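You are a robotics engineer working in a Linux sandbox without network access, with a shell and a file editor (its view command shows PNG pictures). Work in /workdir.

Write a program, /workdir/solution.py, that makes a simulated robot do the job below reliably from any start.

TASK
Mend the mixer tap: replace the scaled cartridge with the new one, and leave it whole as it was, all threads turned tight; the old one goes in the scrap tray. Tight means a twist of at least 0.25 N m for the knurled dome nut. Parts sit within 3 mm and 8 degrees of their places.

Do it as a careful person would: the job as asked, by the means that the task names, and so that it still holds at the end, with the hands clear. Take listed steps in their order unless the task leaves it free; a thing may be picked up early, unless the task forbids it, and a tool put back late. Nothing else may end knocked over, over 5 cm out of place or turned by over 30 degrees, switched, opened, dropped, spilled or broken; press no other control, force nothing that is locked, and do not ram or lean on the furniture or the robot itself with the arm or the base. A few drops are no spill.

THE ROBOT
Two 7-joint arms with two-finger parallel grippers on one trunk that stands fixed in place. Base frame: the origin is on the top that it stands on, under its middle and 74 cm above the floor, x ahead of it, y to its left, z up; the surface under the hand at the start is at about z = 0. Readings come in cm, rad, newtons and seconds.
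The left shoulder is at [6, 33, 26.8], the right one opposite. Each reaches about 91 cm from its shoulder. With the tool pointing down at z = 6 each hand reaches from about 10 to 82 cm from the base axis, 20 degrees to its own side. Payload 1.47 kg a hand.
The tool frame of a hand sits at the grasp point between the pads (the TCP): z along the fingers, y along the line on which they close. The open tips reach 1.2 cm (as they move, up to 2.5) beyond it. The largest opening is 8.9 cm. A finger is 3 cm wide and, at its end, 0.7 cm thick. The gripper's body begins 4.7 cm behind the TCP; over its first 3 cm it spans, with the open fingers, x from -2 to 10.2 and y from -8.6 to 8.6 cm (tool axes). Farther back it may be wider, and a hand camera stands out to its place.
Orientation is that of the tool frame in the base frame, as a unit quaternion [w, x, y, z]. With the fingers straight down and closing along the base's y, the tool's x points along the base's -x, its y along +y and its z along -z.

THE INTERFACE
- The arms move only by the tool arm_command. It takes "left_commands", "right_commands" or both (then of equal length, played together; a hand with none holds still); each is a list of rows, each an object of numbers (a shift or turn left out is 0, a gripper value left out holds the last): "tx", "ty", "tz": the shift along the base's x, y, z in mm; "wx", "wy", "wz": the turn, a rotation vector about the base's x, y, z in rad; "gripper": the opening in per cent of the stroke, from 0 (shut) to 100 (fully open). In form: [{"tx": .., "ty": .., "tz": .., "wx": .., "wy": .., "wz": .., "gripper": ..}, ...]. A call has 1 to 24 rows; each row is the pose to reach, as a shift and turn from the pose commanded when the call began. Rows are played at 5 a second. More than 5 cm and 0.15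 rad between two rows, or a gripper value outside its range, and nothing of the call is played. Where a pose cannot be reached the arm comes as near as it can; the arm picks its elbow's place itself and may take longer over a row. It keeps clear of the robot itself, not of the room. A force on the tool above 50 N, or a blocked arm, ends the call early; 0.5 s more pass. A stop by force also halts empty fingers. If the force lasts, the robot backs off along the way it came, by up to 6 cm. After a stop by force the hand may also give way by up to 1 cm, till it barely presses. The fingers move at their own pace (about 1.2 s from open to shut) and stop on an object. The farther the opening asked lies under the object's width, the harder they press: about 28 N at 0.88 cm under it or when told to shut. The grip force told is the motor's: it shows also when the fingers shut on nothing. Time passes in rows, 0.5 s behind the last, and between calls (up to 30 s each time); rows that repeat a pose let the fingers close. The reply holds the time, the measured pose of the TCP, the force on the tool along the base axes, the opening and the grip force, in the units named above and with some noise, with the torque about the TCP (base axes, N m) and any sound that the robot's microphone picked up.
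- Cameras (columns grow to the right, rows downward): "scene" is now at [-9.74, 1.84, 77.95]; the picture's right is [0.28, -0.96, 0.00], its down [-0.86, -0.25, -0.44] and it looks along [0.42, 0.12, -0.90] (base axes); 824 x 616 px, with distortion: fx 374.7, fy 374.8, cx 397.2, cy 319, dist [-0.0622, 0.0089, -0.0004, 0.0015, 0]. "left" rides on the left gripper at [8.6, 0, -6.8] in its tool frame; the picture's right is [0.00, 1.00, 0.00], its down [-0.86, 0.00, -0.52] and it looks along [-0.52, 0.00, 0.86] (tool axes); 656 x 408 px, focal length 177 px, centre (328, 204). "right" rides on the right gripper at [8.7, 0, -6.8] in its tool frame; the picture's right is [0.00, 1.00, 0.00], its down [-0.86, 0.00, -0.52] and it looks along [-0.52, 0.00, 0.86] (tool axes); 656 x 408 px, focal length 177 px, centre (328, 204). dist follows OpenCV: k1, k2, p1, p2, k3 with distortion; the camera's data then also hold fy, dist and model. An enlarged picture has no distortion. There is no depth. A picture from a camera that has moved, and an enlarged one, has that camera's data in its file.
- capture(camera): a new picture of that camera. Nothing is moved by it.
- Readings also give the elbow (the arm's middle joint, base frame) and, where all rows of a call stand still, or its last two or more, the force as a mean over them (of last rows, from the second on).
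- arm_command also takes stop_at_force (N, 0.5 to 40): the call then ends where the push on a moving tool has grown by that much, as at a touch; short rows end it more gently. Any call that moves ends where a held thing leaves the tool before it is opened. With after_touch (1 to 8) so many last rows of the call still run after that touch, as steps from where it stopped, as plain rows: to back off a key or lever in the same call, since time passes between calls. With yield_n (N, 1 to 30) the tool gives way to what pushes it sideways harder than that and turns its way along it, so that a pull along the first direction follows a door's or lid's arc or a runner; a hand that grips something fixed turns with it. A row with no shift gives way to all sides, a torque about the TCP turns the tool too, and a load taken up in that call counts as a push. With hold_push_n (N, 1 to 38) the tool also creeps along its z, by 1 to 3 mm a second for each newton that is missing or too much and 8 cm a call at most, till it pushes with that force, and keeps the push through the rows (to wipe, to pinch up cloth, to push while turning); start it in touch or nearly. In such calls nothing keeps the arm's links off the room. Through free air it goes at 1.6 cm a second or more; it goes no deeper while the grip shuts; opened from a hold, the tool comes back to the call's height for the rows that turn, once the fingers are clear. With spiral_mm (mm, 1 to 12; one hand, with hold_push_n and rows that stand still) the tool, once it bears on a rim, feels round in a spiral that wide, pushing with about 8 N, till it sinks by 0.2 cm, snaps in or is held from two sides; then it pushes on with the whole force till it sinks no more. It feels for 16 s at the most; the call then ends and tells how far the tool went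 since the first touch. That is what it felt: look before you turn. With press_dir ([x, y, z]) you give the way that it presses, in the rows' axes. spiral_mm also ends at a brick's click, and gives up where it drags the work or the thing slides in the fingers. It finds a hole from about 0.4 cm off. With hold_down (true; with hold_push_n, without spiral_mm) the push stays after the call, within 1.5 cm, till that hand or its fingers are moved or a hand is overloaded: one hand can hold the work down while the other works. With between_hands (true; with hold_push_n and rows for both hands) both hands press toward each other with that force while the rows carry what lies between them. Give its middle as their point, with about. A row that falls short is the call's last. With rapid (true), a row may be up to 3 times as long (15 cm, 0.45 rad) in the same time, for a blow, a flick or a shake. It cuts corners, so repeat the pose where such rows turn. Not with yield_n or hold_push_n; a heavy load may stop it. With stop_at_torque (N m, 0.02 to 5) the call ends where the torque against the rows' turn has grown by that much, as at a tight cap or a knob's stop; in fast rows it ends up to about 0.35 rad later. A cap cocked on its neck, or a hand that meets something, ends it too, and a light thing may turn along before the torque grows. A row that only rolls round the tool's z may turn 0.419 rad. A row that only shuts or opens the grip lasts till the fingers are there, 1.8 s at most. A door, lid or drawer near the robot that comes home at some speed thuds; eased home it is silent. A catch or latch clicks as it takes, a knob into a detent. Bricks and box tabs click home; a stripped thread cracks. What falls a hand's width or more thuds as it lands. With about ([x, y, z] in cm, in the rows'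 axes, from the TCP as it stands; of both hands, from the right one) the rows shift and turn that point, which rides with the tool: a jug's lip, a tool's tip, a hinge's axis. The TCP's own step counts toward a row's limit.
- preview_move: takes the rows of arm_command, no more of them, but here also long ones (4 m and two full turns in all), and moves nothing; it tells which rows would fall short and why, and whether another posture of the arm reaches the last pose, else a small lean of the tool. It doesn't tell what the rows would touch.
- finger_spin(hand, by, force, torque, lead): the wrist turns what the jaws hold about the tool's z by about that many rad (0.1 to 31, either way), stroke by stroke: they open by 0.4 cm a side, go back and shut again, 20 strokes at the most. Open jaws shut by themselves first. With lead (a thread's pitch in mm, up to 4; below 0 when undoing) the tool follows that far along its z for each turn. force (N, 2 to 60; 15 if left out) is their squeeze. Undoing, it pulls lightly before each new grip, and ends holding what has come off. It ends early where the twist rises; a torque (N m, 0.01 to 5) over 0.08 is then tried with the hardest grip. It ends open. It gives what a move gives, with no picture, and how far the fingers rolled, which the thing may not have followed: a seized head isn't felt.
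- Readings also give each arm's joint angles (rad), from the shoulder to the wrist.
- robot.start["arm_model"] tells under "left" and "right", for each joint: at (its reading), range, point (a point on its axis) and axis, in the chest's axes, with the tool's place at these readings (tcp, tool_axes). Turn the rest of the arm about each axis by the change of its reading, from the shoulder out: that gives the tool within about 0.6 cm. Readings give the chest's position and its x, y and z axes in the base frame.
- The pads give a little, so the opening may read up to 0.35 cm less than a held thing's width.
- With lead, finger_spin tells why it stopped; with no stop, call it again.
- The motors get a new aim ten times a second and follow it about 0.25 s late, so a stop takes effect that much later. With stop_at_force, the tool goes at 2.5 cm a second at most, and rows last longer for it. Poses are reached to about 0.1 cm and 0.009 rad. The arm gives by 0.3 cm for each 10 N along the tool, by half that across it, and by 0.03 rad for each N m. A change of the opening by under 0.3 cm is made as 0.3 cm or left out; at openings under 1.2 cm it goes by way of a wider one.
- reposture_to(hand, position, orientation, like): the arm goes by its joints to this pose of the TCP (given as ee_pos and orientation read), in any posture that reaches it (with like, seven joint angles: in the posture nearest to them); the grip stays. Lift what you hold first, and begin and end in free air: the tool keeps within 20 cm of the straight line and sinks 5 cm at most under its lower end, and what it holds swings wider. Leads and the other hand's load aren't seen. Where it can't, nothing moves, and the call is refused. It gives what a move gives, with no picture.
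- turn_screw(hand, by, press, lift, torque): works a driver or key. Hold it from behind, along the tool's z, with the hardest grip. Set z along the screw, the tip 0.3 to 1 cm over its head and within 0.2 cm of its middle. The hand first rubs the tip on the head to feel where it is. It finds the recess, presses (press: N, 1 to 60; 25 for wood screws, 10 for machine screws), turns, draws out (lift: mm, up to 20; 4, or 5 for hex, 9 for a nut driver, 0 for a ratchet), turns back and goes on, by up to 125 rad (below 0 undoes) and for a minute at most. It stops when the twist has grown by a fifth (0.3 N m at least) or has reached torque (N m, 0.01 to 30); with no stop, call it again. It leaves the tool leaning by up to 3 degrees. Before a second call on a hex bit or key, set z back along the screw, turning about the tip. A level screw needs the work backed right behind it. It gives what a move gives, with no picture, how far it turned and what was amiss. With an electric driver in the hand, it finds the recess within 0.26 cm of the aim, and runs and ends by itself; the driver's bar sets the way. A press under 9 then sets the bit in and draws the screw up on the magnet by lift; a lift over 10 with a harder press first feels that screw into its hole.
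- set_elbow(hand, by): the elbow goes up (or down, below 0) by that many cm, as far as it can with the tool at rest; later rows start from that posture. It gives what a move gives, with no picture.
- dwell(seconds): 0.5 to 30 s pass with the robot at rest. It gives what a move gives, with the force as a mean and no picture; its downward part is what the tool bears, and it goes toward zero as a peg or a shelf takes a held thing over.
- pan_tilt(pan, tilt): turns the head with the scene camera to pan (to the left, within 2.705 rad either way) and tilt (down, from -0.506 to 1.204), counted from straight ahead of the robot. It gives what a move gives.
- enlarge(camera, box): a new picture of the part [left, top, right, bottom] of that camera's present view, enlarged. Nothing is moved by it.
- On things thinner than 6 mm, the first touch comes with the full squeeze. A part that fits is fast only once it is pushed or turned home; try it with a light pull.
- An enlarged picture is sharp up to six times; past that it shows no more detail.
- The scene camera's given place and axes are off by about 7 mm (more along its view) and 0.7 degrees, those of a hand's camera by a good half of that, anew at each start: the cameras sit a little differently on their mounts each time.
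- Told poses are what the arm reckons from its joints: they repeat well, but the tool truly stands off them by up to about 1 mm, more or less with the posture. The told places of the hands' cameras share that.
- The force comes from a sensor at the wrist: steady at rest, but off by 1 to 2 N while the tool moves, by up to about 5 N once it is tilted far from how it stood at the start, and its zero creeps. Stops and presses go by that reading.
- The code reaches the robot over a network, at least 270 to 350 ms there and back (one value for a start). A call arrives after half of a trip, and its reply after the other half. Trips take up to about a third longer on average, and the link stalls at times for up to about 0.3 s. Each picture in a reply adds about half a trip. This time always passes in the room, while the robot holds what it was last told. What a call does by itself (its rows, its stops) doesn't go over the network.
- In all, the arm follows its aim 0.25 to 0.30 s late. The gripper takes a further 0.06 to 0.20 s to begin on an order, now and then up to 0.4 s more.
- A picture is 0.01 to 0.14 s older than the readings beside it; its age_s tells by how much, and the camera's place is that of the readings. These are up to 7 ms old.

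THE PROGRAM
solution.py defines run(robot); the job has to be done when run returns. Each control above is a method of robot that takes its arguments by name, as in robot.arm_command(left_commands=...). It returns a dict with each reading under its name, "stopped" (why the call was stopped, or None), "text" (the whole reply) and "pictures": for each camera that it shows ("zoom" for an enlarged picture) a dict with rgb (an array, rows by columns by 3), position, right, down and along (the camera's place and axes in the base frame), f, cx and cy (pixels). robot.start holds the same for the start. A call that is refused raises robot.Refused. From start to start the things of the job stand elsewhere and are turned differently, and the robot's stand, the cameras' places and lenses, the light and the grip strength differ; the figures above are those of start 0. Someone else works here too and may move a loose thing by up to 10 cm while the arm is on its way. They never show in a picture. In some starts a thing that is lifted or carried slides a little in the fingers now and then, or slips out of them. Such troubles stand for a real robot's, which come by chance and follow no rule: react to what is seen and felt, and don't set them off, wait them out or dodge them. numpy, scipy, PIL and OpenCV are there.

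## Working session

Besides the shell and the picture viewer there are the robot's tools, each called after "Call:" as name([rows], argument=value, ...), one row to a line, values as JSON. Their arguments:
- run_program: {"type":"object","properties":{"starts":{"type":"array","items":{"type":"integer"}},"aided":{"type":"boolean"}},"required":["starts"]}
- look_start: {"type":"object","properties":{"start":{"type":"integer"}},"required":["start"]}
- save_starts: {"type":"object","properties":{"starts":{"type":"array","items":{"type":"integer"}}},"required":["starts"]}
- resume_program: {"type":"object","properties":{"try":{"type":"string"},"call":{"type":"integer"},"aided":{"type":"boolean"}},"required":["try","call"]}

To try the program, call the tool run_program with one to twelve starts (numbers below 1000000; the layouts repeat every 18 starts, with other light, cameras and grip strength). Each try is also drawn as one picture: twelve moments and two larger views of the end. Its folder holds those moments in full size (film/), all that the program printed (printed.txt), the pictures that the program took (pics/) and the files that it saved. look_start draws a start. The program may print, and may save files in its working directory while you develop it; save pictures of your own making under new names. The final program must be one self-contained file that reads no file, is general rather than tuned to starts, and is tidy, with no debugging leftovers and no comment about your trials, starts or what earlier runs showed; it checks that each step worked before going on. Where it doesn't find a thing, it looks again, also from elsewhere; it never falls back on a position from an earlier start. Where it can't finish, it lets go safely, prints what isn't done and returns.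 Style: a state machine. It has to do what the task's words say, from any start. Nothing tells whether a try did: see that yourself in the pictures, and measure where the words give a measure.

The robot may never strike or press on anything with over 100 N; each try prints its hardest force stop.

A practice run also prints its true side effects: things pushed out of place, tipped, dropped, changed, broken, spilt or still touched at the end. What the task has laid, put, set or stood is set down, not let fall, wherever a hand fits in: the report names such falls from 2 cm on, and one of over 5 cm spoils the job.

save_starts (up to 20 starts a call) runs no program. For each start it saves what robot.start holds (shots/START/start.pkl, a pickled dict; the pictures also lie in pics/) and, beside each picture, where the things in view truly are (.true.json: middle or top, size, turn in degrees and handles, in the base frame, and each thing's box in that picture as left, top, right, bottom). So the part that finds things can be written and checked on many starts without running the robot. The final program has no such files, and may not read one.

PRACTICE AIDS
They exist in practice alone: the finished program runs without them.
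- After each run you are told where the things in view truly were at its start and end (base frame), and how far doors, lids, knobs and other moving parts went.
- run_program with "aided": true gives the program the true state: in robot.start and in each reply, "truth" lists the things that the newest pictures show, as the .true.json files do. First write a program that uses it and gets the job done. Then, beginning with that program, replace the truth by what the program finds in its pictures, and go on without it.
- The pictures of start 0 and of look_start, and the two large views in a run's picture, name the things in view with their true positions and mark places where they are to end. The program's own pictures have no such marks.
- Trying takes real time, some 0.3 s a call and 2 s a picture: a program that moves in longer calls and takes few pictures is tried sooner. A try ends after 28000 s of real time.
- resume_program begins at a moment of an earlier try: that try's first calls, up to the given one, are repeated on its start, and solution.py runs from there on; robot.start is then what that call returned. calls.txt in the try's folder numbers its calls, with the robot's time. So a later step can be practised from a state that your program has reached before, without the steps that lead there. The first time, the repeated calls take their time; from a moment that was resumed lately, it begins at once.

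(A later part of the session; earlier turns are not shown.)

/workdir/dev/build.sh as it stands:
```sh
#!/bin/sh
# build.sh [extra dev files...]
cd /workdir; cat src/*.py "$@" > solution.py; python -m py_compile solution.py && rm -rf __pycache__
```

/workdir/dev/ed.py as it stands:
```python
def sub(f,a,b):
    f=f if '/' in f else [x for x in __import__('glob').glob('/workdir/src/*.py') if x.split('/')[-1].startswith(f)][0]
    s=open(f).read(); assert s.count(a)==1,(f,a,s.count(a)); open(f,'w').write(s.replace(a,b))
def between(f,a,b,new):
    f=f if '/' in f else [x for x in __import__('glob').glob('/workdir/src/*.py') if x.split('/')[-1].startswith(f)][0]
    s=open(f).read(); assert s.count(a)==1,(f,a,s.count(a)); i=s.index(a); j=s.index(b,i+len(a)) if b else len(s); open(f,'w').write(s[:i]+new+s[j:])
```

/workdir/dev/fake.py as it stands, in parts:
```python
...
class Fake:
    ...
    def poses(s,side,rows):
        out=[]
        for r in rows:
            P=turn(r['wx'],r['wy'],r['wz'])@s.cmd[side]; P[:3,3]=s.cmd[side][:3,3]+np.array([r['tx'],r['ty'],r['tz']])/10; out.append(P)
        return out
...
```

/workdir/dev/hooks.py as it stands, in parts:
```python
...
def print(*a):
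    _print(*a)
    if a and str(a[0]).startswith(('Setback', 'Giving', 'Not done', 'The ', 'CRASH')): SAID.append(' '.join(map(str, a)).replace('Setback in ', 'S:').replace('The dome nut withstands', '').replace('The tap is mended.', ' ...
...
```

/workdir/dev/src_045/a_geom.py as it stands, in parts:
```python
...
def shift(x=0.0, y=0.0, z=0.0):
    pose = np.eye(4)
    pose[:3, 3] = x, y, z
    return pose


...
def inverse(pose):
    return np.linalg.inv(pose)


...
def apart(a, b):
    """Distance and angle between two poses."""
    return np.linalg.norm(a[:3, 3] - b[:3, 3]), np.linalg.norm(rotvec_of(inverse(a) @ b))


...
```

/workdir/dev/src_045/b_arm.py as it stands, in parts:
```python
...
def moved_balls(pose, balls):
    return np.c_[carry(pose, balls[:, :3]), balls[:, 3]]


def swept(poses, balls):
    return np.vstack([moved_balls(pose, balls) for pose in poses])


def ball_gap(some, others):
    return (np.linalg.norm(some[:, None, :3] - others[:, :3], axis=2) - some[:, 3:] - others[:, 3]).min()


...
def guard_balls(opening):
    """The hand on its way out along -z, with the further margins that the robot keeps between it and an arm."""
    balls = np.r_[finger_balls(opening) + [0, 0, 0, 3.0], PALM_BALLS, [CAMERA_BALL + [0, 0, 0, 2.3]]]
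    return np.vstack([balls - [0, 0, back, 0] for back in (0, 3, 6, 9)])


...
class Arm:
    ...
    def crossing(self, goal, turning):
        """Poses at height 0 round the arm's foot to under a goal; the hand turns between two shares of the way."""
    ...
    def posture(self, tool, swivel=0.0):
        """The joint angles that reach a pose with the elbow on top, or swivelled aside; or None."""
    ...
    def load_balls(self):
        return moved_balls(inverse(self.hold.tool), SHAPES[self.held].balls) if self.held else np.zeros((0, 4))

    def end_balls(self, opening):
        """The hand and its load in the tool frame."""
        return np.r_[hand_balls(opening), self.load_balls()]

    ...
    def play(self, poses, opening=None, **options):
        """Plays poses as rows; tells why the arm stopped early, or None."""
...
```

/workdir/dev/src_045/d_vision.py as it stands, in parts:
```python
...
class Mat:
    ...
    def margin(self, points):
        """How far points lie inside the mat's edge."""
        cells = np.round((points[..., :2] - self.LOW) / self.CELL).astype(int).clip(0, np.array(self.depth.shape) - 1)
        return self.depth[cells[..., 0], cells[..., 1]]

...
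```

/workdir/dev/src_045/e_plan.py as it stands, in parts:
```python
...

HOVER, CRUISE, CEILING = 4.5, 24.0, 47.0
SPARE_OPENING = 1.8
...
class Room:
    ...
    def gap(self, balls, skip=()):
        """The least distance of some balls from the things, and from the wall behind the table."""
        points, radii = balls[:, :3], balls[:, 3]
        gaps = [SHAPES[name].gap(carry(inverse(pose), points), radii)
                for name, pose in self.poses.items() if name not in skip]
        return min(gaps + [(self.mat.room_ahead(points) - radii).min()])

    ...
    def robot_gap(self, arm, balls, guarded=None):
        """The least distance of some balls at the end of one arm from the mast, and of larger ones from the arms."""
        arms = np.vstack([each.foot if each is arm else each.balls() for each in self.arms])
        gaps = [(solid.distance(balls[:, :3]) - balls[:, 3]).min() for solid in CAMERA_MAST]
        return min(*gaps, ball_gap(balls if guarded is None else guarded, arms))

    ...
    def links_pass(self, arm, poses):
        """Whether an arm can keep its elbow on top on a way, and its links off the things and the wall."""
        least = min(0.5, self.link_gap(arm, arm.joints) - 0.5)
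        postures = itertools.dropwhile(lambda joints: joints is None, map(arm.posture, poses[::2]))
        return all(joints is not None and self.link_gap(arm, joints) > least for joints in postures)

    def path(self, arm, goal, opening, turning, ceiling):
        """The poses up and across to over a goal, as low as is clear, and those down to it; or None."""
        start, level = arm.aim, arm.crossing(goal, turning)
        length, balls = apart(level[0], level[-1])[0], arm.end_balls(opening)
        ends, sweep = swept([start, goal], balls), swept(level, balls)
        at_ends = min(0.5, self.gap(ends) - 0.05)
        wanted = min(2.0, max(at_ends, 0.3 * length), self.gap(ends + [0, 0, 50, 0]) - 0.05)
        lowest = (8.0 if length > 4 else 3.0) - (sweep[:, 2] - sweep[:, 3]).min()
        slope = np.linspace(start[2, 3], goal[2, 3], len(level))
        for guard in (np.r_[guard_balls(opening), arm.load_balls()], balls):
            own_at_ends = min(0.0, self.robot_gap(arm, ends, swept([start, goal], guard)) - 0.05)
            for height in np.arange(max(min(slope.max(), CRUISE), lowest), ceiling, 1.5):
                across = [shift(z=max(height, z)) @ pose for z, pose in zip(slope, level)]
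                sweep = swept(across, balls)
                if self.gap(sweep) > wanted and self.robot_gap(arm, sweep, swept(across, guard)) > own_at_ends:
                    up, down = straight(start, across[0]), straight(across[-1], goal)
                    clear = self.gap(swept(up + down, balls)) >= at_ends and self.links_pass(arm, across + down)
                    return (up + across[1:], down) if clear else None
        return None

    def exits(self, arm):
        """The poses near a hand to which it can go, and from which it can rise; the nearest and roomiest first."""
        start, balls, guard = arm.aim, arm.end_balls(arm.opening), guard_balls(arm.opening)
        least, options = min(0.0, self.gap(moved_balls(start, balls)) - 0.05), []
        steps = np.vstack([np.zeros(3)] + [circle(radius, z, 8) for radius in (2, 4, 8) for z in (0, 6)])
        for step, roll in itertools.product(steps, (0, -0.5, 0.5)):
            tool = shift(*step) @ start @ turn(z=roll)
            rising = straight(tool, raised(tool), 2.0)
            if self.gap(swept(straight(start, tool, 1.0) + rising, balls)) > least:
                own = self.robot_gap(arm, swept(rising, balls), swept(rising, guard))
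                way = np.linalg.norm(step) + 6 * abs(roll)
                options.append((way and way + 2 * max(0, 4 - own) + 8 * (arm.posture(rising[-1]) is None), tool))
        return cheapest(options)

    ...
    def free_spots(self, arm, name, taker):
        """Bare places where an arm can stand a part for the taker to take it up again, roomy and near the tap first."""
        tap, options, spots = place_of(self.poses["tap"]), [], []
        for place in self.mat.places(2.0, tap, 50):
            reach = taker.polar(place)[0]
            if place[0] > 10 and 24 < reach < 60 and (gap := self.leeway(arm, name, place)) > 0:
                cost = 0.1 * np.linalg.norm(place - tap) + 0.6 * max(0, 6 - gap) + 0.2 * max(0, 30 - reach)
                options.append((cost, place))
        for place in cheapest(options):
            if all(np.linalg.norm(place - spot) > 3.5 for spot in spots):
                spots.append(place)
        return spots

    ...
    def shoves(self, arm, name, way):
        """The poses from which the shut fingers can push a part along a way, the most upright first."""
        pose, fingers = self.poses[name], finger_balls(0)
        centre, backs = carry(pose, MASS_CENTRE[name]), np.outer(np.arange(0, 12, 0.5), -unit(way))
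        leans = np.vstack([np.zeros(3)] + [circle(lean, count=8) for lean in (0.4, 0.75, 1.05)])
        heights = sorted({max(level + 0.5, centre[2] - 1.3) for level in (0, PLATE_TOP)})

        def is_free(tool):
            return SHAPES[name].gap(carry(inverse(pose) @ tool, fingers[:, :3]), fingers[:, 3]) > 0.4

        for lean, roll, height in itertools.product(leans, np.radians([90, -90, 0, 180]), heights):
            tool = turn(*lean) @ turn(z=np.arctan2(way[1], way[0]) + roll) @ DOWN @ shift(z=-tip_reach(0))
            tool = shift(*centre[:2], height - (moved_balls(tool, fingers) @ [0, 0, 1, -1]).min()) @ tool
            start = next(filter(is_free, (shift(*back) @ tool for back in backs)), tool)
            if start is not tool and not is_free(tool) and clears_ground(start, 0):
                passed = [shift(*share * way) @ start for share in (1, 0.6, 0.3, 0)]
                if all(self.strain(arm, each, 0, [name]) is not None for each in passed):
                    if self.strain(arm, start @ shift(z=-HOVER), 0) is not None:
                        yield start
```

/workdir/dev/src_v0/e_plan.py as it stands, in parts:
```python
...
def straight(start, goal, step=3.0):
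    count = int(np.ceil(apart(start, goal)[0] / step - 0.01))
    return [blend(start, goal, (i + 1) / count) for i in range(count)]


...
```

```bash
cd /workdir/dev; python - <<'E'
from ed import *
between('e_plan.py','''    def path(self, arm, goal, opening, turning, ceiling):''','''    def exits(self, arm):''','''    def dipped(self, arm, way, goal):
        """A way to over a goal, sunk wherever there is room, so that the load has not far to fall."""
        balls, depths = arm.end_balls(arm.opening), []
        for pose in way:
            depth, sweep = 0.0, moved_balls(pose, balls)
            while (sweep := sweep - [0, 0, 1.0, 0]) is not None and lowest_of(sweep) > CLEARANCE - 1:
                if min(self.gap(sweep), self.robot_gap(arm, sweep)) < 3:
                    break
                depth += 1.0
            depths.append(depth)
        depths = ndimage.minimum_filter1d(depths, 3)
        depths[[0, -1]] = np.minimum(depths[[0, -1]], [way[0][2, 3] - arm.aim[2, 3], way[-1][2, 3] - goal[2, 3]])
        steps = np.arange(len(way))
        way = [shift(z=-max(0, (depths + 6 * np.abs(steps - i)).min())) @ pose for i, pose in enumerate(way)]
        return way[:1] + [pose for pair in zip(way, way[1:]) for pose in straight(*pair)]

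    def path(self, arm, goal, opening, turning, ceiling):
        """The poses up and across to over a goal, as low as is clear, and those down to it; or None."""
        start, level = arm.aim, arm.crossing(goal, turning)
        length, balls = apart(level[0], level[-1])[0], arm.end_balls(opening)
        ends = swept([start, goal], balls)
        at_ends = min(0.5, self.gap(ends) - 0.05)
        wanted = min(2.0, max(at_ends, 0.3 * length), self.gap(ends + [0, 0, 50, 0]) - 0.05)
        lowest = (CLEARANCE if length > 4 else 3.0) - lowest_of(swept(level, balls))
        slope = np.linspace(start[2, 3], goal[2, 3], len(level))
        for guard in (np.r_[guard_balls(opening), arm.load_balls()], balls):
            own_at_ends = min(0.0, self.robot_gap(arm, ends, swept([start, goal], guard)) - 0.05)
            for height in np.arange(max(min(slope.max(), CRUISE), lowest), ceiling, 1.5):
                across = [shift(z=max(height, z)) @ pose for z, pose in zip(slope, level)]
                sweep = swept(across, balls)
                if self.gap(sweep) > wanted and self.robot_gap(arm, sweep, swept(across, guard)) > own_at_ends:
                    for way in [self.dipped(arm, across, goal), across] if arm.held else [across]:
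                        up, down = straight(start, way[0]), straight(way[-1], goal)
                        if self.gap(swept(up + down, balls)) >= at_ends and self.links_pass(arm, way + down):
                            return up + way[1:], down
                    return None
        return None

''')
sub('e_plan.py','''            depth, sweep = 0.0, moved_balls(pose, balls)
            while (sweep := sweep - [0, 0, 1.0, 0]) is not None and lowest_of(sweep) > CLEARANCE - 1:
                if min(self.gap(sweep), self.robot_gap(arm, sweep)) < 3:
                    break
                depth += 1.0
            depths.append(depth)
''','''            sinks = np.arange(0, lowest_of(moved_balls(pose, balls)) - CLEARANCE + 0.5)
            depths.append(max(itertools.takewhile(lambda sink: is_free(shift(z=-sink) @ pose), sinks), default=0.0))
''')
sub('e_plan.py','''        balls, depths = arm.end_balls(arm.opening), []
        for pose in way:
''','''        balls, guard, depths = arm.end_balls(arm.opening), guard_balls(arm.opening), []

        def is_free(tool):
            sweep = moved_balls(tool, balls)
            own = self.robot_gap(arm, sweep, moved_balls(tool, guard))
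            return self.gap(sweep) > 3 and own > 1 and arm.posture(tool) is not None

        for pose in way:
''')
sub('e_plan.py','HOVER, CRUISE, CEILING = 4.5, 24.0, 47.0','HOVER, CLEARANCE, CRUISE, CEILING = 4.5, 8.0, 24.0, 47.0')
sub('b_arm.py','''def ball_gap(some''','''def lowest_of(balls):
    return (balls[:, 2] - balls[:, 3]).min()


def ball_gap(some''')
sub('e_plan.py','''height - (moved_balls(tool, fingers) @ [0, 0, 1, -1]).min())''','''height - lowest_of(moved_balls(tool, fingers)))''')
sub('e_plan.py','''                cost = 0.1 * np.linalg.norm(place - tap) + 0.6 * max(0, 6 - gap) + 0.2 * max(0, 30 - reach)
                options.append((cost, place))''','''                excess = [np.linalg.norm(place - tap), 6 - gap, 30 - reach, 20 - self.mat.margin(place)]
                options.append((np.maximum(excess, 0) @ [0.1, 0.6, 0.2, 0.12], place))''')
E
cat > low.py <<'E'
# low.py N.. : heights of the load along the carries in the kinematic stand-in
import fake; from fake import *
old=Fake.arm_command; REC=[]
def ac(s,left_commands=None,right_commands=None,**o):
    side='left' if left_commands else 'right'
    arm=next(a for a in s.room.arms if a.side==side)
    if arm.held and not o:
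        ps=s.poses(side,left_commands or right_commands)
        for a,b in zip([s.cmd[side]]+ps,ps):
            d=apart(a,b)[0]
            if d>.2:
                L=b@inverse(arm.hold.tool); REC.append((arm.held,d,L[2,3],np.hypot(*(L-s.true['tap'])[:2,3]),s.room.mat.margin(L[:3,3]),s.room.gap(moved_balls(b,arm.end_balls(arm.opening)))))
    return old(s,left_commands,right_commands,**o)
Fake.arm_command=ac
for n in map(int,sys.argv[1:]):
    REC.clear(); play(n); R=np.array([r[1:] for r in REC]); far=R[:,2]>3
    print('   LOW',n,f"len {R[:,0].sum():.0f} away {R[far,0].sum():.0f} high&away {R[far&(R[:,1]>10),0].sum():.0f} high&far {R[(R[:,2]>14)&(R[:,1]>10),0].sum():.0f} margin {R[:,3].min():.0f} gap {R[far&(R[:,1]>7),4].min():.1f}")
    if len(sys.argv)==2:
        for r in REC: print(r[0],np.round(r[1:],1))
E
cd ..; dev/build.sh; cd dev; python low.py 14 | cut -c1-200 | head -150
```

```text
14 right idle [31.11 26.28 38.  ] [ 0.26 -0.71 -0.  ] gap 6.0 sim 261s cpu 12s {'short': 0, 'swivel': 0.7, 'moves': 132, 'rep': 20, 'shots': 8, 'puts': 8, 'range1 5.0': 0.1, 'range-1 5.0': 0.1} ['The 
   LOW 14 len 331 away 274 high&away 129 high&far 54 margin 10 gap 3.0
lever [ 0.3 12.7  0.  33.9  0. ]
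lever [ 0.3 13.   0.  33.9  0. ]
lever [ 0.3 13.3  0.  33.9  0. ]
lever [ 0.3 13.6  0.  33.9  0. ]
lever [ 0.3 13.8  0.  33.9  0. ]
lever [ 0.3 14.1  0.  33.9  0. ]
lever [ 0.3 14.4  0.  33.9  0.2]
lever [ 0.3 14.7  0.  33.9  0.5]
lever [ 1.  15.7  0.  33.9  1.5]
lever [ 1.5 17.2  0.  33.9  3. ]
lever [ 1.1 17.2  1.1 34.6  3. ]
lever [ 1.1 17.2  2.2 35.   3. ]
lever [ 1.1 17.2  3.3 36.1  3. ]
lever [ 1.1 17.2  4.4 36.4  3. ]
lever [ 1.2 17.2  5.6 37.2  3.3]
lever [ 1.2 17.2  6.8 37.6  3.5]
lever [ 1.2 17.2  7.9 38.   4.2]
lever [ 1.6 15.7  8.5 38.5  4.1]
lever [ 1.6 14.2  9.1 37.9  4. ]
lever [ 1.6 13.2 10.3 37.   4. ]
lever [ 1.2 13.2 11.5 36.2  4. ]
lever [ 1.3 13.2 12.8 35.3  3.4]
lever [ 1.3 13.2 14.  34.   3.1]
lever [ 1.3 13.2 15.3 33.1  3.5]
lever [ 1.6 12.2 16.5 31.5  4.8]
lever [ 2.1 10.2 17.2 30.9  5.4]
lever [ 2.1  8.2 17.8 30.2  5.1]
lever [ 1.3  8.2 19.1 29.3  5.4]
lever [ 0.7  7.5 19.1 29.3  5.1]
lever [ 2.1  5.4 19.1 29.3  4.1]
lever [ 2.1  3.3 19.1 29.3  3.4]
lever [ 2.1  1.2 19.1 29.3  3.3]
lever [ 0.3  0.9 19.1 29.3  3.3]
lever [ 0.3  0.6 19.1 29.3  3.3]
lever [ 0.3  0.3 19.1 29.3  3.3]
lever [ 0.3 -0.  19.1 29.3  3.3]
nut [ 0.3 10.   0.  33.9  0.1]
nut [ 0.3 10.3  0.  33.9  0.1]
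nut [ 0.3 10.5  0.  33.9  0.1]
nut [ 0.3 10.8  0.  33.9  0.1]
nut [ 0.3 11.1  0.  33.9  0.4]
nut [ 0.3 11.4  0.  33.9  0.4]
nut [ 0.3 11.7  0.  33.9  0.4]
nut [ 0.3 12.   0.  33.9  0.6]
nut [ 0.3 12.3  0.  33.9  0.7]
nut [ 0.3 12.6  0.  33.9  1. ]
nut [ 0.3 12.9  0.  33.9  1.2]
nut [ 0.3 13.2  0.  33.9  1.2]
nut [ 0.3 13.5  0.  33.9  1.2]
nut [ 0.3 13.8  0.  33.9  1.2]
nut [ 0.3 14.1  0.  33.9  1.2]
nut [ 0.3 14.4  0.  33.9  1.2]
nut [ 0.3 14.7  0.  33.9  1.4]
nut [ 1.  15.7  0.  33.9  1.7]
nut [ 1.5 17.2  0.  33.9  3. ]
nut [ 2.8 17.2  2.8 33.6  3. ]
nut [ 2.8 17.2  5.6 32.9  3. ]
nut [ 2.8 17.2  8.4 32.1  4.8]
nut [ 2.2 15.2  9.4 31.6  4.9]
nut [ 2.2 13.2 10.3 31.2  5.1]
nut [ 2.2 11.2 11.2 30.8  3.7]
nut [ 2.9 11.2 14.  29.3  3.7]
nut [ 2.9 11.2 16.8 27.9  3.7]
nut [ 2.9 11.2 19.5 25.8  4.5]
nut [ 2.1  9.7 20.8 24.7  5.2]
nut [ 2.1  8.2 22.2 23.7  5.2]
nut [ 2.9  8.2 24.8 21.2  5.2]
nut [ 2.9  8.2 27.4 19.1  5.5]
nut [ 2.9  8.2 29.9 16.2  6. ]
nut [ 0.7  7.5 29.9 16.2  6. ]
nut [ 2.1  5.4 29.9 16.2  6. ]
nut [ 2.1  3.3 29.9 16.2  5.2]
nut [ 2.1  1.2 29.9 16.2  4.7]
nut [ 0.3  0.9 29.9 16.2  4.7]
nut [ 0.3  0.6 29.9 16.2  4.7]
nut [ 0.3  0.3 29.9 16.2  4.7]
nut [ 0.3 -0.  29.9 16.2  4.7]
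old [ 0.3  8.   0.  33.9 -0.9]
old [ 0.3  8.3  0.  33.9 -0.9]
old [ 0.3  8.6  0.  33.9 -0.9]
old [ 0.3  8.9  0.  33.9 -0.6]
old [ 0.3  9.2  0.  33.9 -0.3]
old [ 0.3  9.4  0.  33.9 -0.1]
old [ 0.3  9.7  0.  33.9 -0.2]
old [ 0.3 10.   0.  33.9 -0.3]
old [ 0.3 10.3  0.  33.9 -0.3]
old [ 0.3 10.6  0.  33.9 -0.1]
old [ 0.3 10.9  0.  33.9  0.2]
old [ 0.3 11.2  0.  33.9  0.5]
old [ 1.  12.2  0.  33.9  1.5]
old [ 1.5 13.7  0.  33.9  3. ]
old [ 2.1 13.7  2.1 34.6  3. ]
old [ 2.2 13.7  4.3 35.4  3. ]
old [ 2.3 13.7  6.6 35.7  3. ]
old [ 2.3 13.7  8.9 35.9  4.6]
old [ 1.9 12.2 10.  36.2  4.8]
old [ 1.9 10.7 11.2 36.1  3.2]
old [ 2.4 10.7 13.6 36.1  3.2]
old [ 2.5 10.7 16.  35.7  3.2]
old [ 2.6 10.7 18.5 35.   4.4]
old [ 2.   9.2 19.7 35.   5.6]
old [ 2.   7.7 21.  34.6  4.7]
old [ 2.7  7.7 23.5 33.5  4.7]
old [ 2.8  7.9 26.  32.2  4.9]
old [ 2.1  5.8 26.  32.2  3.2]
old [ 2.1  3.7 26.  32.2  3.2]
old [ 2.1  1.6 26.  32.2  1.2]
old [ 0.3  1.3 26.  32.2  0.9]
old [ 0.3  1.  26.  32.2  0.6]
old [ 0.3  0.7 26.  32.2  0.3]
old [ 0.3  0.4 26.  32.2 -0. ]
new [ 0.8  0.8 26.3  9.9  5.9]
new [ 0.8  1.7 26.3  9.9  6. ]
new [ 0.8  2.5 26.3  9.9  6. ]
new [ 2.8  5.2 26.3  9.9  6. ]
new [ 2.8  8.  26.3  9.9  6. ]
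new [ 2.8  8.  26.8 11.   6. ]
new [ 2.8  8.  27.5 11.7  6. ]
new [ 2.8  8.  28.5 12.7  6. ]
new [ 2.8  8.  29.7 13.8  5.5]
new [ 2.8  8.  31.1 14.4  5.4]
new [ 2.8  8.  32.6 15.2  5.4]
new [ 2.8  8.  34.3 16.3  5.8]
new [ 2.8  8.  36.1 17.3  6. ]
new [ 2.8  8.  38.  18.   6. ]
new [ 2.8  8.  40.  19.1  6. ]
new [ 2.8  8.  42.1 20.   5.4]
new [ 0.5  7.5 42.1 20.   5.4]
new [ 2.1  5.4 42.1 20.   5.4]
new [ 2.   3.4 42.1 20.   5.4]
new [ 0.3  3.1 42.1 20.   5.4]
new [ 0.3  2.8 42.1 20.   5.4]
new [ 0.3  2.5 42.1 20.   5.4]
new [ 0.3  2.3 42.1 20.   5.4]
new [ 0.3  2.  42.1 20.   5.4]
new [ 0.3  1.7 42.1 20.   5.4]
new [ 0.3  1.4 42.1 20.   5.4]
new [ 0.3  1.1 42.1 20.   5.4]
new [ 0.3  0.8 42.1 20.   5.4]
new [ 0.3  0.6 42.1 20.   5.4]
new [ 0.3  0.3 42.1 20.   5.4]
new [ 0.3 -0.  42.1 20.   5.4]
new [ 0.8  0.8 42.1 20.   6. ]
new [ 0.8  1.7 42.1 20.   6. ]
new [ 0.8  2.5 42.1 20.   6. ]
new [ 2.6  5.1 42.1 20.   6. ]
new [ 2.6  7.7 42.1 20.   6. ]
new [ 2.9  7.7 39.7 22.6  6. ]
```

```bash
cd /workdir/dev; (python low.py 0 1 2 3 4 5 6 7 8 > /tmp/la.txt 2>&1 &) ; python low.py 9 10 11 12 13 15 16 17 > /tmp/lb.txt 2>&1; sleep 25; cat /tmp/la.txt /tmp/lb.txt | sed -e 's/idle.*\] gap/gap/' -e "s/'range.*} //" | cut -c1-210
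```

```text
0 right gap 6.0 sim 237s cpu 24s {'short': 0, 'swivel': 0.61, 'moves': 121, 'rep': 12, 'shots': 8, 'puts': 7, ['The dome nut withstands 0.50 N m.', 'The tap is mended.'] []
   LOW 0 len 311 away 253 high&away 148 high&far 71 margin 24 gap 2.1
1 left gap 6.0 sim 264s cpu 16s {'short': 0, 'swivel': 0.54, 'moves': 135, 'rep': 17, 'shots': 8, 'puts': 8, ['The dome nut withstands 0.50 N m.', 'The tap is mended.'] []
   LOW 1 len 317 away 258 high&away 105 high&far 14 margin 20 gap 3.0
2 right gap 6.0 sim 236s cpu 15s {'short': 0, 'swivel': 0.44, 'moves': 120, 'rep': 19, 'shots': 8, 'puts': 7, ['The dome nut withstands 0.50 N m.', 'The tap is mended.'] []
   LOW 2 len 232 away 173 high&away 80 high&far 8 margin 26 gap 3.0
3 right gap 6.0 sim 245s cpu 10s {'short': 0, 'swivel': 0.7, 'moves': 122, 'rep': 18, 'shots': 8, 'puts': 7, ['The dome nut withstands 0.50 N m.', 'The tap is mended.'] []
   LOW 3 len 286 away 227 high&away 84 high&far 4 margin 27 gap 3.0
4 left gap 6.0 sim 268s cpu 13s {'short': 0, 'swivel': 0.67, 'moves': 134, 'rep': 19, 'shots': 8, 'puts': 8, ['The dome nut withstands 0.50 N m.', 'The tap is mended.'] []
   LOW 4 len 296 away 236 high&away 78 high&far 9 margin 16 gap 2.2
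5 right gap 6.0 sim 237s cpu 19s {'short': 0, 'swivel': 0.65, 'moves': 121, 'rep': 17, 'shots': 8, 'puts': 7, ['The dome nut withstands 0.50 N m.', 'The tap is mended.'] []
   LOW 5 len 248 away 188 high&away 92 high&far 21 margin 28 gap 3.0
6 right gap 6.0 sim 248s cpu 11s {'short': 0, 'swivel': 0.59, 'moves': 123, 'rep': 17, 'shots': 8, 'puts': 7, ['The dome nut withstands 0.50 N m.', 'The tap is mended.'] []
   LOW 6 len 250 away 191 high&away 85 high&far 14 margin 32 gap 3.0
7 left gap 6.0 sim 237s cpu 11s {'short': 0, 'swivel': 0.54, 'moves': 121, 'rep': 15, 'shots': 8, 'puts': 7, ['The dome nut withstands 0.50 N m.', 'The tap is mended.'] []
   LOW 7 len 240 away 182 high&away 90 high&far 16 margin 21 gap 3.0
8 left gap 3.7 sim 241s cpu 11s {'short': 0, 'swivel': 0.5, 'moves': 120, 'rep': 18, 'shots': 8, 'puts': 7, ['The dome nut withstands 0.50 N m.', 'The tap is mended.'] []
   LOW 8 len 240 away 182 high&away 86 high&far 12 margin 18 gap 0.5
9 right gap 6.0 sim 235s cpu 12s {'short': 0, 'swivel': 0.63, 'moves': 120, 'rep': 17, 'shots': 8, 'puts': 7, ['The dome nut withstands 0.50 N m.', 'The tap is mended.'] []
   LOW 9 len 223 away 164 high&away 85 high&far 10 margin 22 gap 2.4
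10 right gap 6.0 sim 232s cpu 11s {'short': 0, 'swivel': 0.56, 'moves': 121, 'rep': 16, 'shots': 8, 'puts': 7, ['The dome nut withstands 0.50 N m.', 'The tap is mended.'] []
   LOW 10 len 215 away 157 high&away 79 high&far 5 margin 26 gap 3.0
11 right gap 6.0 sim 233s cpu 12s {'short': 0, 'swivel': 0.65, 'moves': 119, 'rep': 18, 'shots': 8, 'puts': 7, ['The dome nut withstands 0.50 N m.', 'The tap is mended.'] []
   LOW 11 len 249 away 190 high&away 95 high&far 23 margin 20 gap 3.0
12 right gap 6.0 sim 240s cpu 35s {'short': 0, 'swivel': 0.73, 'moves': 120, 'rep': 21, 'shots': 8, 'puts': 7, ['The dome nut withstands 0.50 N m.', 'The tap is mended.'] []
   LOW 12 len 244 away 185 high&away 94 high&far 22 margin 32 gap 1.6
13 right gap 6.0 sim 282s cpu 12s {'short': 0, 'swivel': 0.73, 'moves': 138, 'rep': 22, 'shots': 8, 'puts': 8, ['The dome nut withstands 0.50 N m.', 'The tap is mended.'] []
   LOW 13 len 343 away 290 high&away 91 high&far 8 margin 18 gap 2.1
15 right gap 4.9 sim 247s cpu 11s {'short': 0, 'swivel': 0.55, 'moves': 121, 'rep': 19, 'shots': 8, 'puts': 7, ['The dome nut withstands 0.50 N m.', 'The tap is mended.'] []
   LOW 15 len 323 away 263 high&away 165 high&far 91 margin 24 gap 2.7
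16 right gap 4.7 sim 240s cpu 15s {'short': 0, 'swivel': 0.57, 'moves': 123, 'rep': 17, 'shots': 8, 'puts': 7, ['The dome nut withstands 0.50 N m.', 'The tap is mended.'] []
   LOW 16 len 294 away 234 high&away 139 high&far 64 margin 18 gap 2.5
17 left gap 6.0 sim 241s cpu 11s {'short': 0, 'swivel': 0.63, 'moves': 120, 'rep': 20, 'shots': 8, 'puts': 7, ['The dome nut withstands 0.50 N m.', 'The tap is mended.'] []
   LOW 17 len 250 away 191 high&away 86 high&far 10 margin 32 gap 2.0
```

```bash
cd /workdir/dev; python low.py 15 | awk '$3>0.9 || NR<3' | cut -c1-60 | awk '{printf "%s | ", $0; if (NR%4==0) print ""}' | head -50; python fake.py 15 | head -30 | cut -c1-150
```

```text
15 right idle [24.38 51.38 38.  ] [ 0.59 -1.11 -0.6 ] gap 4. |    LOW 15 len 323 away 263 high&away 165 high&far 91 margin  | lever [ 1.  15.7  0.  32.9  1.5] | lever [ 1.5 17.2  0.  32.9  3. ] | 
lever [ 2.8 17.2  2.8 35.4  3. ] | lever [ 2.8 17.2  5.6 37.5  3.8] | lever [ 2.9 16.2  8.3 40.3  5. ] | lever [ 1.7 15.2  9.7 41.   4.7] | 
lever [ 1.7 14.2 11.  39.7  4.7] | lever [ 2.2 12.2 11.9 38.9  5.4] | lever [ 2.2 10.2 12.7 38.2  5.8] | lever [ 2.2  8.2 13.6 37.5  4.7] | 
lever [ 2.4 10.2 14.9 36.4  5.4] | lever [ 2.4 12.2 16.2 35.7  5.3] | lever [ 2.8 13.2 18.7 33.6  3.8] | lever [ 1.6 14.2 19.9 32.5  3.3] | 
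lever [ 1.6 15.2 21.2 31.8  3.4] | lever [ 2.7 16.2 23.6 30.4  3.2] | lever [ 2.6 17.2 26.  28.6  3.5] | lever [ 2.4 17.2 28.3 27.2  2.7] | 
lever [ 2.4 17.2 30.5 25.8  3.2] | lever [ 2.3 17.2 32.7 25.1  2.9] | lever [ 2.3 17.2 34.9 23.7  4.6] | lever [ 2.4 14.8 34.9 23.7  4.4] | 
lever [ 2.4 12.4 34.9 23.7  4.4] | lever [ 2.4  9.9 34.9 23.7  4.1] | lever [ 2.4  7.5 34.9 23.7  3.1] | lever [ 2.1  5.4 34.9 23.7  3.1] | 
lever [ 2.1  3.3 34.9 23.7  3.1] | lever [ 2.1  1.2 34.9 23.7  3.1] | nut [ 1.  15.7  0.  32.9  1.7] | nut [ 1.5 17.2  0.  32.9  3. ] | 
nut [ 2.9 17.2  2.9 35.   3. ] | nut [ 2.9 17.2  5.8 36.8  3. ] | nut [ 2.9 17.2  8.7 38.9  4.8] | nut [ 2.2 15.2  9.6 39.2  4.4] | 
nut [ 2.2 13.2 10.6 40.   4.7] | nut [ 2.2 11.2 11.5 40.7  3.9] | nut [ 2.1  9.7 13.  40.3  4.7] | nut [ 2.1  8.2 14.4 39.6  5.2] | 
nut [ 3.   9.2 17.2 37.8  4.5] | nut [ 1.7 10.2 18.6 37.1  4.4] | nut [ 1.7 11.2 20.  36.1  4.3] | nut [ 2.8 11.2 22.7 35.   3.2] | 
nut [ 2.8 11.2 25.5 33.6  4.6] | nut [ 2.   9.7 26.9 32.9  4.8] | nut [ 2.   8.2 28.2 32.2  4.6] | nut [ 2.8  8.2 30.9 31.1  5.2] | 
nut [ 2.7  8.2 33.6 30.1  5.2] | nut [ 2.7  8.2 36.3 29.   5.2] | nut [ 2.1  5.4 36.3 29.   3.9] | nut [ 2.1  3.3 36.3 29.   3.4] | 
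nut [ 2.1  1.2 36.3 29.   3.1] | old [ 1.  12.2  0.  32.9  1.5] | old [ 1.5 13.7  0.  32.9  3. ] | old [ 3.  13.7  3.  34.3  3. ] | 
old [ 3.  13.7  5.9 35.7  3. ] | old [ 3.  13.7  8.9 37.1  4.5] | old [ 2.1 12.2 10.4 37.8  4.8] | old [ 2.1 10.7 11.8 38.5  3.3] | 
old [ 3.  10.7 14.8 40.   3.9] | old [ 2.1  9.2 16.3 40.7  4.4] | old [ 2.1  7.7 17.7 40.7  4.7] | old [ 3.   7.7 20.7 39.6  4.7] | 
old [ 3.   7.9 23.6 38.2  4.9] | old [ 2.1  5.8 23.6 38.2  3.2] | old [ 2.1  3.7 23.6 38.2  3.2] | old [ 2.1  1.6 23.6 38.2  1.2] | 
new [ 2.6  5.1 14.3 25.8  3.6] | new [ 2.6  7.7 14.3 25.8  3.6] | new [ 1.6  9.2 13.8 26.2  3.5] | new [ 1.6 10.7 13.3 26.2  3.3] | 
new [ 1.1 10.7 12.2 26.5  3.3] | new [ 1.1 10.7 11.1 27.2  3.3] | new [ 1.1 10.7 10.1 27.6  3.3] | new [ 1.1 10.7  9.  27.9  3.3] | 
new [ 2.3 12.7  7.9 28.3  3.5] | new [ 1.5 13.7  6.8 29.3  3.1] | new [ 1.1 13.7  5.7 29.7  3. ] | new [ 1.1 13.7  4.6 30.4  3. ] | 
new [ 1.1 13.7  3.4 30.8  3. ] | new [ 1.1 13.7  2.3 31.5  3. ] | new [ 1.1 13.7  1.2 32.2  3. ] | new [ 1.2 13.7  0.  32.9  3. ] | 
new [ 1.5 12.2  0.  32.9  1.5] | nut [ 2.8  5.4 36.3 29.   3.9] | nut [ 2.8  8.2 36.3 29.   5.2] | nut [ 2.4  8.2 34.  29.7  5.2] | 
nut [ 2.6  9.2 31.6 30.8  4.2] | nut [ 1.9 10.7 30.5 31.1  4.7] | nut [ 1.9 12.2 29.3 31.8  3.2] | nut [ 2.4 12.2 26.9 32.9  3.3] | 
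nut [ 2.4 12.2 24.6 33.9  4.5] | nut [ 1.6 11.2 23.4 34.6  4.3] | nut [ 1.6 10.2 22.2 35.   3.3] | nut [ 2.4 10.2 19.8 36.4  3.3] | 
nut [ 2.4 10.2 17.4 37.8  4.2] | nut [ 1.6  9.2 16.2 38.5  4.7] | nut [ 1.6  8.2 14.9 39.2  4. ] | nut [ 1.9  9.7 13.7 40.   4.1] | 
nut [ 1.9 11.2 12.5 40.7  4.1] | nut [ 1.9 12.7 11.3 40.3  5.3] | nut [ 1.9 14.2 10.  39.6  4.7] | nut [ 1.9 15.7  8.8 38.9  4.3] | 
nut [ 1.9 17.2  7.5 38.2  3.9] | nut [ 2.5 17.2  5.  36.4  3. ] | nut [ 2.5 17.2  2.5 34.6  3. ] | nut [ 2.5 17.2  0.  32.9  3. ] | 
nut [ 1.5 15.7  0.  32.9  1.5] | lever [ 2.9  5.4 34.9 23.7  3.1] | lever [ 2.9  8.4 34.9 23.7  3.3] | lever [ 2.9 11.3 34.9 23.7  4.4] | 
lever [ 2.9 14.3 34.9 23.7  4.4] | lever [ 2.9 17.2 34.9 23.7  4.6] | lever [ 2.3 17.2 32.7 25.1  2.9] | lever [ 2.3 17.2 30.5 25.8  3.2] | 
lever [ 2.4 17.2 28.3 27.2  2.7] | lever [ 2.4 17.2 26.  28.6  3.5] | lever [ 2.6 16.2 23.6 30.4  3.2] | lever [ 2.7 15.2 21.2 31.8  3.4] | 
lever [ 1.6 14.2 19.9 32.5  3.3] | lever [ 1.6 13.2 18.7 33.6  3.8] | lever [ 2.8 12.2 16.2 35.7  5.3] | lever [ 2.4 10.2 14.9 36.4  5.4] | 
lever [ 2.4  8.2 13.6 37.5  4.7] | lever [ 2.2 10.2 12.7 38.2  5.8] | lever [ 2.2 12.2 11.9 38.9  5.4] | lever [ 2.2 14.2 11.  39.7  4.7] | 
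lever [ 1.7 15.2  9.7 41.   4.7] | lever [ 1.7 16.2  8.3 40.3  5. ] | lever [ 2.9 17.2  5.6 37.5  3.8] | lever [ 2.8 17.2  2.8 35.4  3. ] | 
lever [ 2.8 17.2  0.  32.9  3. ] | lever [ 1.5 15.7  0.  32.9  1.5] |    51 right takes lever at [26.9 22.6 12.4] tilt 0 lean 0 roll -0.4 w 3.8
   68 puts lever at [ 27.96 -12.28   0.  ] tilt 180 0
   79 right takes nut at [26.9 22.6  9.6] tilt 0 lean 0 roll 0.1 w 5.25
   107 puts nut at [ 20. -13.   0.] tilt 180 0
   117 right takes old at [26.9 22.6  7.7] tilt 0 lean 0 roll -0.4 w 1.0
   132 puts old at [20.  -0.   0.4] tilt 180 0
   142 right takes new at [13.2 18.5  0. ] tilt 0 lean 0 roll -2.3 w 1.0
   157 puts new at [26.9 22.6  7.7] tilt 180 0
   167 right takes nut at [ 20. -13.   0.] tilt 0 lean 0 roll -1.6 w 5.25
   185 puts nut at [26.9 22.6  9.6] tilt 180 0
   191 right takes nut at [26.9 22.6  9.6] tilt 0 lean 0 roll 0.1 w 5.25
   202 puts nut at [26.9  22.6   9.54] tilt 180 0
The dome nut withstands 0.50 N m.
   212 right takes lever at [ 27.96 -12.28   0.  ] tilt 0 lean 0 roll 1.5 w 3.8
   229 puts lever at [26.9 22.6 12.4] tilt 180 0
The tap is mended.
15 right idle [24.38 51.38 38.  ] [ 0.59 -1.11 -0.6 ] gap 4.9 sim 247s cpu 11s {'short': 0, 'swivel': 0.55, 'moves': 121, 'rep': 19, 'shots': 8, 'puts
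```

```bash
cd /workdir; dev/build.sh; cd dev; (nohup python fuzz.py topple 1200 36 > f4.txt 2>&1 &); sleep 8; cd ..; dev/build.sh dev/hooks.py; head -30 dev/vis.py
```

```text
import sys,time; sys.path.insert(0,'/workdir/dev')
from data import *
globals().update(load(*[os.path.basename(f)[:-3] for f in sorted(glob.glob('/workdir/src/*.py'))]))
np.set_printoptions(precision=2,suppress=True,linewidth=190,legacy='1.25')
class StillLink:
    def __init__(s,start): s.now=start; s.pictures=dict(start['pictures']); s.sounds=[]
def world(start):
    l=StillLink(start); arms=[Arm(l,s) for s in ('right','left')]; room=Room(arms); return l,room,Eyes(l,room)
def draw(view,items,hidden=lambda v,p:np.zeros(len(p),bool),k=1.0,text=''):
    im=cv2.resize(np.ascontiguousarray(view.rgb[...,::-1]),None,fx=k,fy=k,interpolation=cv2.INTER_CUBIC)
    for n,P in items:
        sh=SHAPES[n] if isinstance(n,str) else n
        p,t=sh.edges(carry(inverse(P),view.eye)); p=carry(P,p); t=t@P[:3,:3].T
        if not len(p): continue
        ok=~hidden(view,p)
        for u in view.project(p[ok]): cv2.circle(im,tuple(np.round(((u+.5)*k-.5)*16).astype(int).clip(-30000,30000)),int(16*1.2),(0,255,255),-1,cv2.LINE_AA,4)
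    cv2.putText(im,text,(3,16),cv2.FONT_HERSHEY_SIMPLEX,0.6,(255,0,255),2)
    return im
def sheet(ims,cols,out='/workdir/dev/m.png',w=None):
    w=w or ims[0].shape[1]; ims=[cv2.resize(i,(w,int(w*i.shape[0]/i.shape[1])),interpolation=cv2.INTER_AREA) for i in ims]
    h=max(i.shape[0] for i in ims); ims=[np.pad(i,((0,h-i.shape[0]),(0,0),(0,0))) for i in ims]
    while len(ims)%cols: ims.append(np.zeros_like(ims[0]))
    cv2.imwrite(out,np.vstack([np.hstack(ims[k:k+cols]) for k in range(0,len(ims),cols)]))
def err(n,P,T):
    d=min((inverse(T)@P@turn(z=a) for a in ALIKE_TURNS.get(n,[0,np.pi] if n=='tray' else [0])),key=lambda d:np.linalg.norm(rotvec_of(d)))
    return f"{carry(P,SHAPES[n].middle)-carry(T,SHAPES[n].middle)}{np.degrees(rotvec_of(d)).round(0)}"
```

Call:
run_program(starts=[338,208,326,112,201,336,341,17,15,16,344,345], aided=true)

```text
start 338: the program ran to its end; ended at 656 s after 357 calls; force stops 0; side effects: none; picture: runs/048_start338/film.png
truly, at the start (base frame, cm): new cartridge middle [18.5, -40.4, 3.3], turned 101.0 degrees; knurled dome nut middle [26.9, -15.5, 10.9], turned 45.0 degrees; tap lever middle [29.3, -18.0, 14.1], turned 45.0 degrees; scrap top [44.7, -34.5, 0.4], turned -51.0 degrees; scrap tray middle [44.7, -34.5, 1.5], turned -51.0 degrees; leaflet middle [49.5, -8.0, 13.3], turned -38.0 degrees
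truly, at the end (base frame, cm): new cartridge middle [26.9, -15.5, 11.0], turned 45.0 degrees; knurled dome nut middle [26.9, -15.5, 10.9], turned 44.0 degrees; tap lever middle [29.4, -17.9, 14.1], turned 46.0 degrees; scaled cartridge middle [44.7, -34.3, 3.7], turned 88.0 degrees; scrap top [44.7, -34.5, 0.4], turned -51.0 degrees; scrap tray middle [44.7, -34.5, 1.5], turned -51.0 degrees; leaflet middle [49.5, -8.0, 13.3], turned -38.0 degrees
                                                                                                                                                                                                                                                                                                                                                                                                                                                                                                                                                                                                                                                                                                                                                                                                                                                                                                                                                                                                                                                                                                                                                                                                                                                                                                                                                                                                                                                                                                                                                                                                                                                                                                                                                                                                                                                                                                                                                                                                                       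                                                                                                                                                                                                                                                                                                                                                                                                                                                                                                                                                   .
SUMMARY  0.49 N m. | OK

start 208: the program ran to its end; ended at 1005 s after 542 calls; force stops 0; side effects: none; picture: runs/048_start208/film.png
truly, at the start (base frame, cm): new cartridge middle [11.0, 1.0, 3.3], turned -133.0 degrees; knurled dome nut middle [18.0, 10.0, 10.9], turned 0.0 degrees; tap lever middle [18.0, 6.5, 14.1], turned 0.0 degrees; scrap top [24.3, -12.0, 0.4], turned -140.0 degrees; leaflet middle [51.4, 10.8, 13.3], turned -100.0 degrees; scrap tray middle [24.3, -12.0, 1.5], turned -140.0 degrees
truly, at the end (base frame, cm): knurled dome nut middle [18.0, 10.0, 10.9], turned -70.0 degrees; tap lever middle [18.0, 6.5, 14.1], turned 0.0 degrees; scaled cartridge middle [24.4, -11.9, 3.7], turned -41.0 degrees; scrap top [24.3, -12.0, 0.4], turned -140.0 degrees; scrap tray middle [24.3, -12.0, 1.5], turned -140.0 degrees; leaflet middle [51.4, 10.8, 13.3], turned -100.0 degrees
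                                                                                                                                                                                                                                                                                                                                                                                                                                                                                                                                                                                                                                                                                                                                                                                                                                                                                                                                                                                                                                                                                                                                                                                                                                                                                                                                                                                                                                                                                                                                                                                                                                                                                                                                                                                                                                                                                                                                                                                                                                                                                                                                                                                                                                                                                                          .
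SUMMARY S:taking the lever off: the lever slipped out of the fingers. |  0.43 N m. | S:setting the lever on: the lever slipped out of the fingers. | S:setting the lever on: the lever slipped out of the fingers. | S:setting the lever on: the lever slipped out of the fingers. | OK

start 326: the program ran to its end; ended at 619 s after 335 calls; force stops 0; side effects: none; picture: runs/048_start326/film.png
truly, at the start (base frame, cm): new cartridge middle [11.0, 1.2, 3.3], turned 122.0 degrees; knurled dome nut middle [18.0, 15.0, 10.9], turned 0.0 degrees; tap lever middle [18.0, 11.5, 14.1], turned 0.0 degrees; scrap top [18.8, -15.9, 0.4], turned -118.0 degrees; leaflet middle [49.8, 3.4, 13.3], turned -103.0 degrees
truly, at the end (base frame, cm): new cartridge middle [18.0, 15.0, 11.0], turned 179.0 degrees; knurled dome nut middle [18.0, 15.0, 10.9], turned -69.0 degrees; tap lever middle [18.1, 11.5, 14.1], turned 1.0 degrees; scaled cartridge middle [20.0, -14.1, 3.7], turned -37.0 degrees; scrap top [18.8, -15.9, 0.4], turned -118.0 degrees; scrap tray middle [18.8, -15.9, 1.5], turned -118.0 degrees; leaflet middle [49.8, 3.4, 13.3], turned -103.0 degrees
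                                                                                                                                                                                                                                                                                                                                                                                                                                                                                                                                                                                                                                                                                                                                                                                                                                                                                                                                                                                                                                                                                                                                                                                                                                                                                                                                                                                                                                                                                                                                                                                                                                                                                                                                                                                                                                                                                                                                                                                                                                                                                                                                                                                                                                                                                                                                                                                                                                                                                                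                                                                          .
SUMMARY  0.48 N m. | OK

start 112: the program ran to its end; ended at 641 s after 341 calls; force stops 0; side effects: none; picture: runs/048_start112/film.png
truly, at the start (base frame, cm): new cartridge middle [18.6, 25.5, 3.3], turned -87.0 degrees; knurled dome nut middle [33.9, 22.6, 10.9], turned -45.0 degrees; tap lever middle [31.5, 20.2, 14.1], turned -45.0 degrees; scrap top [17.7, -7.7, 0.4], turned -137.0 degrees; leaflet middle [50.4, 11.0, 13.3], turned -129.0 degrees; scrap tray middle [17.7, -7.7, 1.5], turned -137.0 degrees
truly, at the end (base frame, cm): new cartridge middle [34.0, 22.6, 11.0], turned 135.0 degrees; knurled dome nut middle [33.9, 22.6, 10.9], turned -59.0 degrees; tap lever middle [31.5, 20.2, 14.1], turned -45.0 degrees; scaled cartridge middle [18.2, -7.8, 3.7], turned 107.0 degrees; scrap top [17.7, -7.7, 0.4], turned -137.0 degrees; scrap tray middle [17.7, -7.7, 1.5], turned -137.0 degrees; leaflet middle [50.4, 11.0, 13.3], turned -129.0 degrees
                                                                                                                                                                                                                                                                                                                                                                                                                                                                                                                                                                                                                                                                                                                                                                                                                                                                                                                                                                                                                                                                                                                                                                                                                                                                                                                                                         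                                                                                                                                                                                                                                                                                                                                                                                                                                                                                                                                                                                                                                                                                                                                                                                                                                                                                                                                                                                                                                                                                                                                                                                                                 .
SUMMARY  0.59 N m. | OK

start 201: the program ran to its end; ended at 781 s after 425 calls; force stops 0; side effects: none; picture: runs/048_start201/film.png
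truly, at the start (base frame, cm): new cartridge middle [15.7, 23.6, 3.3], turned -70.0 degrees; knurled dome nut middle [23.0, 15.0, 10.9], turned 0.0 degrees; tap lever middle [23.0, 11.5, 14.1], turned 0.0 degrees; scrap top [29.2, -13.9, 0.4], turned -87.0 degrees; leaflet middle [53.1, 4.7, 13.3], turned -69.0 degrees; scrap tray middle [29.2, -13.9, 1.5], turned -87.0 degrees
truly, at the end (base frame, cm): new cartridge middle [23.0, 15.0, 11.0], turned 0.0 degrees; knurled dome nut middle [23.0, 15.0, 10.9], turned 75.0 degrees; tap lever middle [23.1, 11.6, 14.1], turned 1.0 degrees; scaled cartridge middle [29.5, -13.9, 3.7], turned -51.0 degrees; scrap top [29.2, -13.9, 0.4], turned -87.0 degrees; scrap tray middle [29.2, -13.9, 1.5], turned -87.0 degrees; leaflet middle [53.1, 4.7, 13.3], turned -69.0 degrees
                                                                                                                                                                                                                                                                                                                                                                                                                                                                                                                                                                                                                                                                                                                                                                                                                                                                                                                                                                                                                                                                                                                                                                                                                                                                                                                                                                                                                                                                                                                                                                                                                        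                                                                                                                                                                                                                                                                                                                                                                                                                                                                                                                                                                                                                                                                                                                                                                                                                                                                               .
SUMMARY S:undoing the dome nut: the dome nut slipped out of the fingers. |  0.49 N m. | OK

start 336: the program ran to its end; ended at 991 s after 549 calls; force stops 0; side effects: none; picture: runs/048_start336/film.png
truly, at the start (base frame, cm): new cartridge middle [27.8, -19.1, 3.3], turned 55.0 degrees; knurled dome nut middle [23.0, -5.0, 10.9], turned 0.0 degrees; tap lever middle [23.0, -8.5, 14.1], turned 0.0 degrees; scrap top [20.8, -38.7, 0.4], turned -105.0 degrees; leaflet middle [49.8, 0.8, 13.3], turned -92.0 degrees; scrap tray middle [20.8, -38.7, 1.5], turned -105.0 degrees
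truly, at the end (base frame, cm): new cartridge middle [23.0, -5.0, 11.0], turned 180.0 degrees; knurled dome nut middle [23.0, -5.0, 10.9], turned -144.0 degrees; tap lever middle [23.0, -8.5, 14.1], turned 0.0 degrees; scaled cartridge middle [20.8, -38.6, 3.7], turned -110.0 degrees; scrap top [20.8, -38.7, 0.4], turned -105.0 degrees; scrap tray middle [20.8, -38.7, 1.5], turned -105.0 degrees; leaflet middle [49.8, 0.8, 13.3], turned -92.0 degrees
                                                                                                                                                                                                                                                                                                                                                                                                                                                                                                                                                                                                                                                                                                                                                                                                                                                                                                                                                                                                                                                                                                                                                                                                                                                                                                                                                                                                                                                                                                                                                                                                                                                                                                                                                                                                                                                                                                                                                                                                                     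                                                                                                                                                                                                                                                                  .
SUMMARY S:fitting the new cartridge: the new cartridge slipped out of the fingers. | S:setting the dome nut on: the dome nut slipped out of the fingers. |  0.51 N m. | S:setting the lever on: the lever slipped out of the fingers. | S:setting the lever on: the lever slipped out of the fingers. | OK

start 341: the program ran to its end; ended at 604 s after 345 calls; force stops 0; side effects: none; picture: runs/048_start341/film.png
truly, at the start (base frame, cm): new cartridge middle [22.4, -5.2, 3.3], turned -21.0 degrees; knurled dome nut middle [18.0, 10.0, 10.9], turned 0.0 degrees; tap lever middle [18.0, 6.5, 14.1], turned 0.0 degrees; scrap top [23.5, -18.8, 0.4], turned -57.0 degrees; leaflet middle [49.2, 2.0, 13.3], turned -94.0 degrees; scrap tray middle [23.5, -18.8, 1.5], turned -57.0 degrees
truly, at the end (base frame, cm): new cartridge middle [18.0, 9.9, 11.0], turned 0.0 degrees; knurled dome nut middle [18.0, 10.0, 10.9], turned -123.0 degrees; tap lever middle [18.0, 6.5, 14.1], turned 0.0 degrees; scaled cartridge middle [23.7, -19.1, 3.7], turned 19.0 degrees; scrap top [23.5, -18.8, 0.4], turned -57.0 degrees; scrap tray middle [23.5, -18.8, 1.5], turned -57.0 degrees; leaflet middle [49.2, 2.0, 13.3], turned -94.0 degrees
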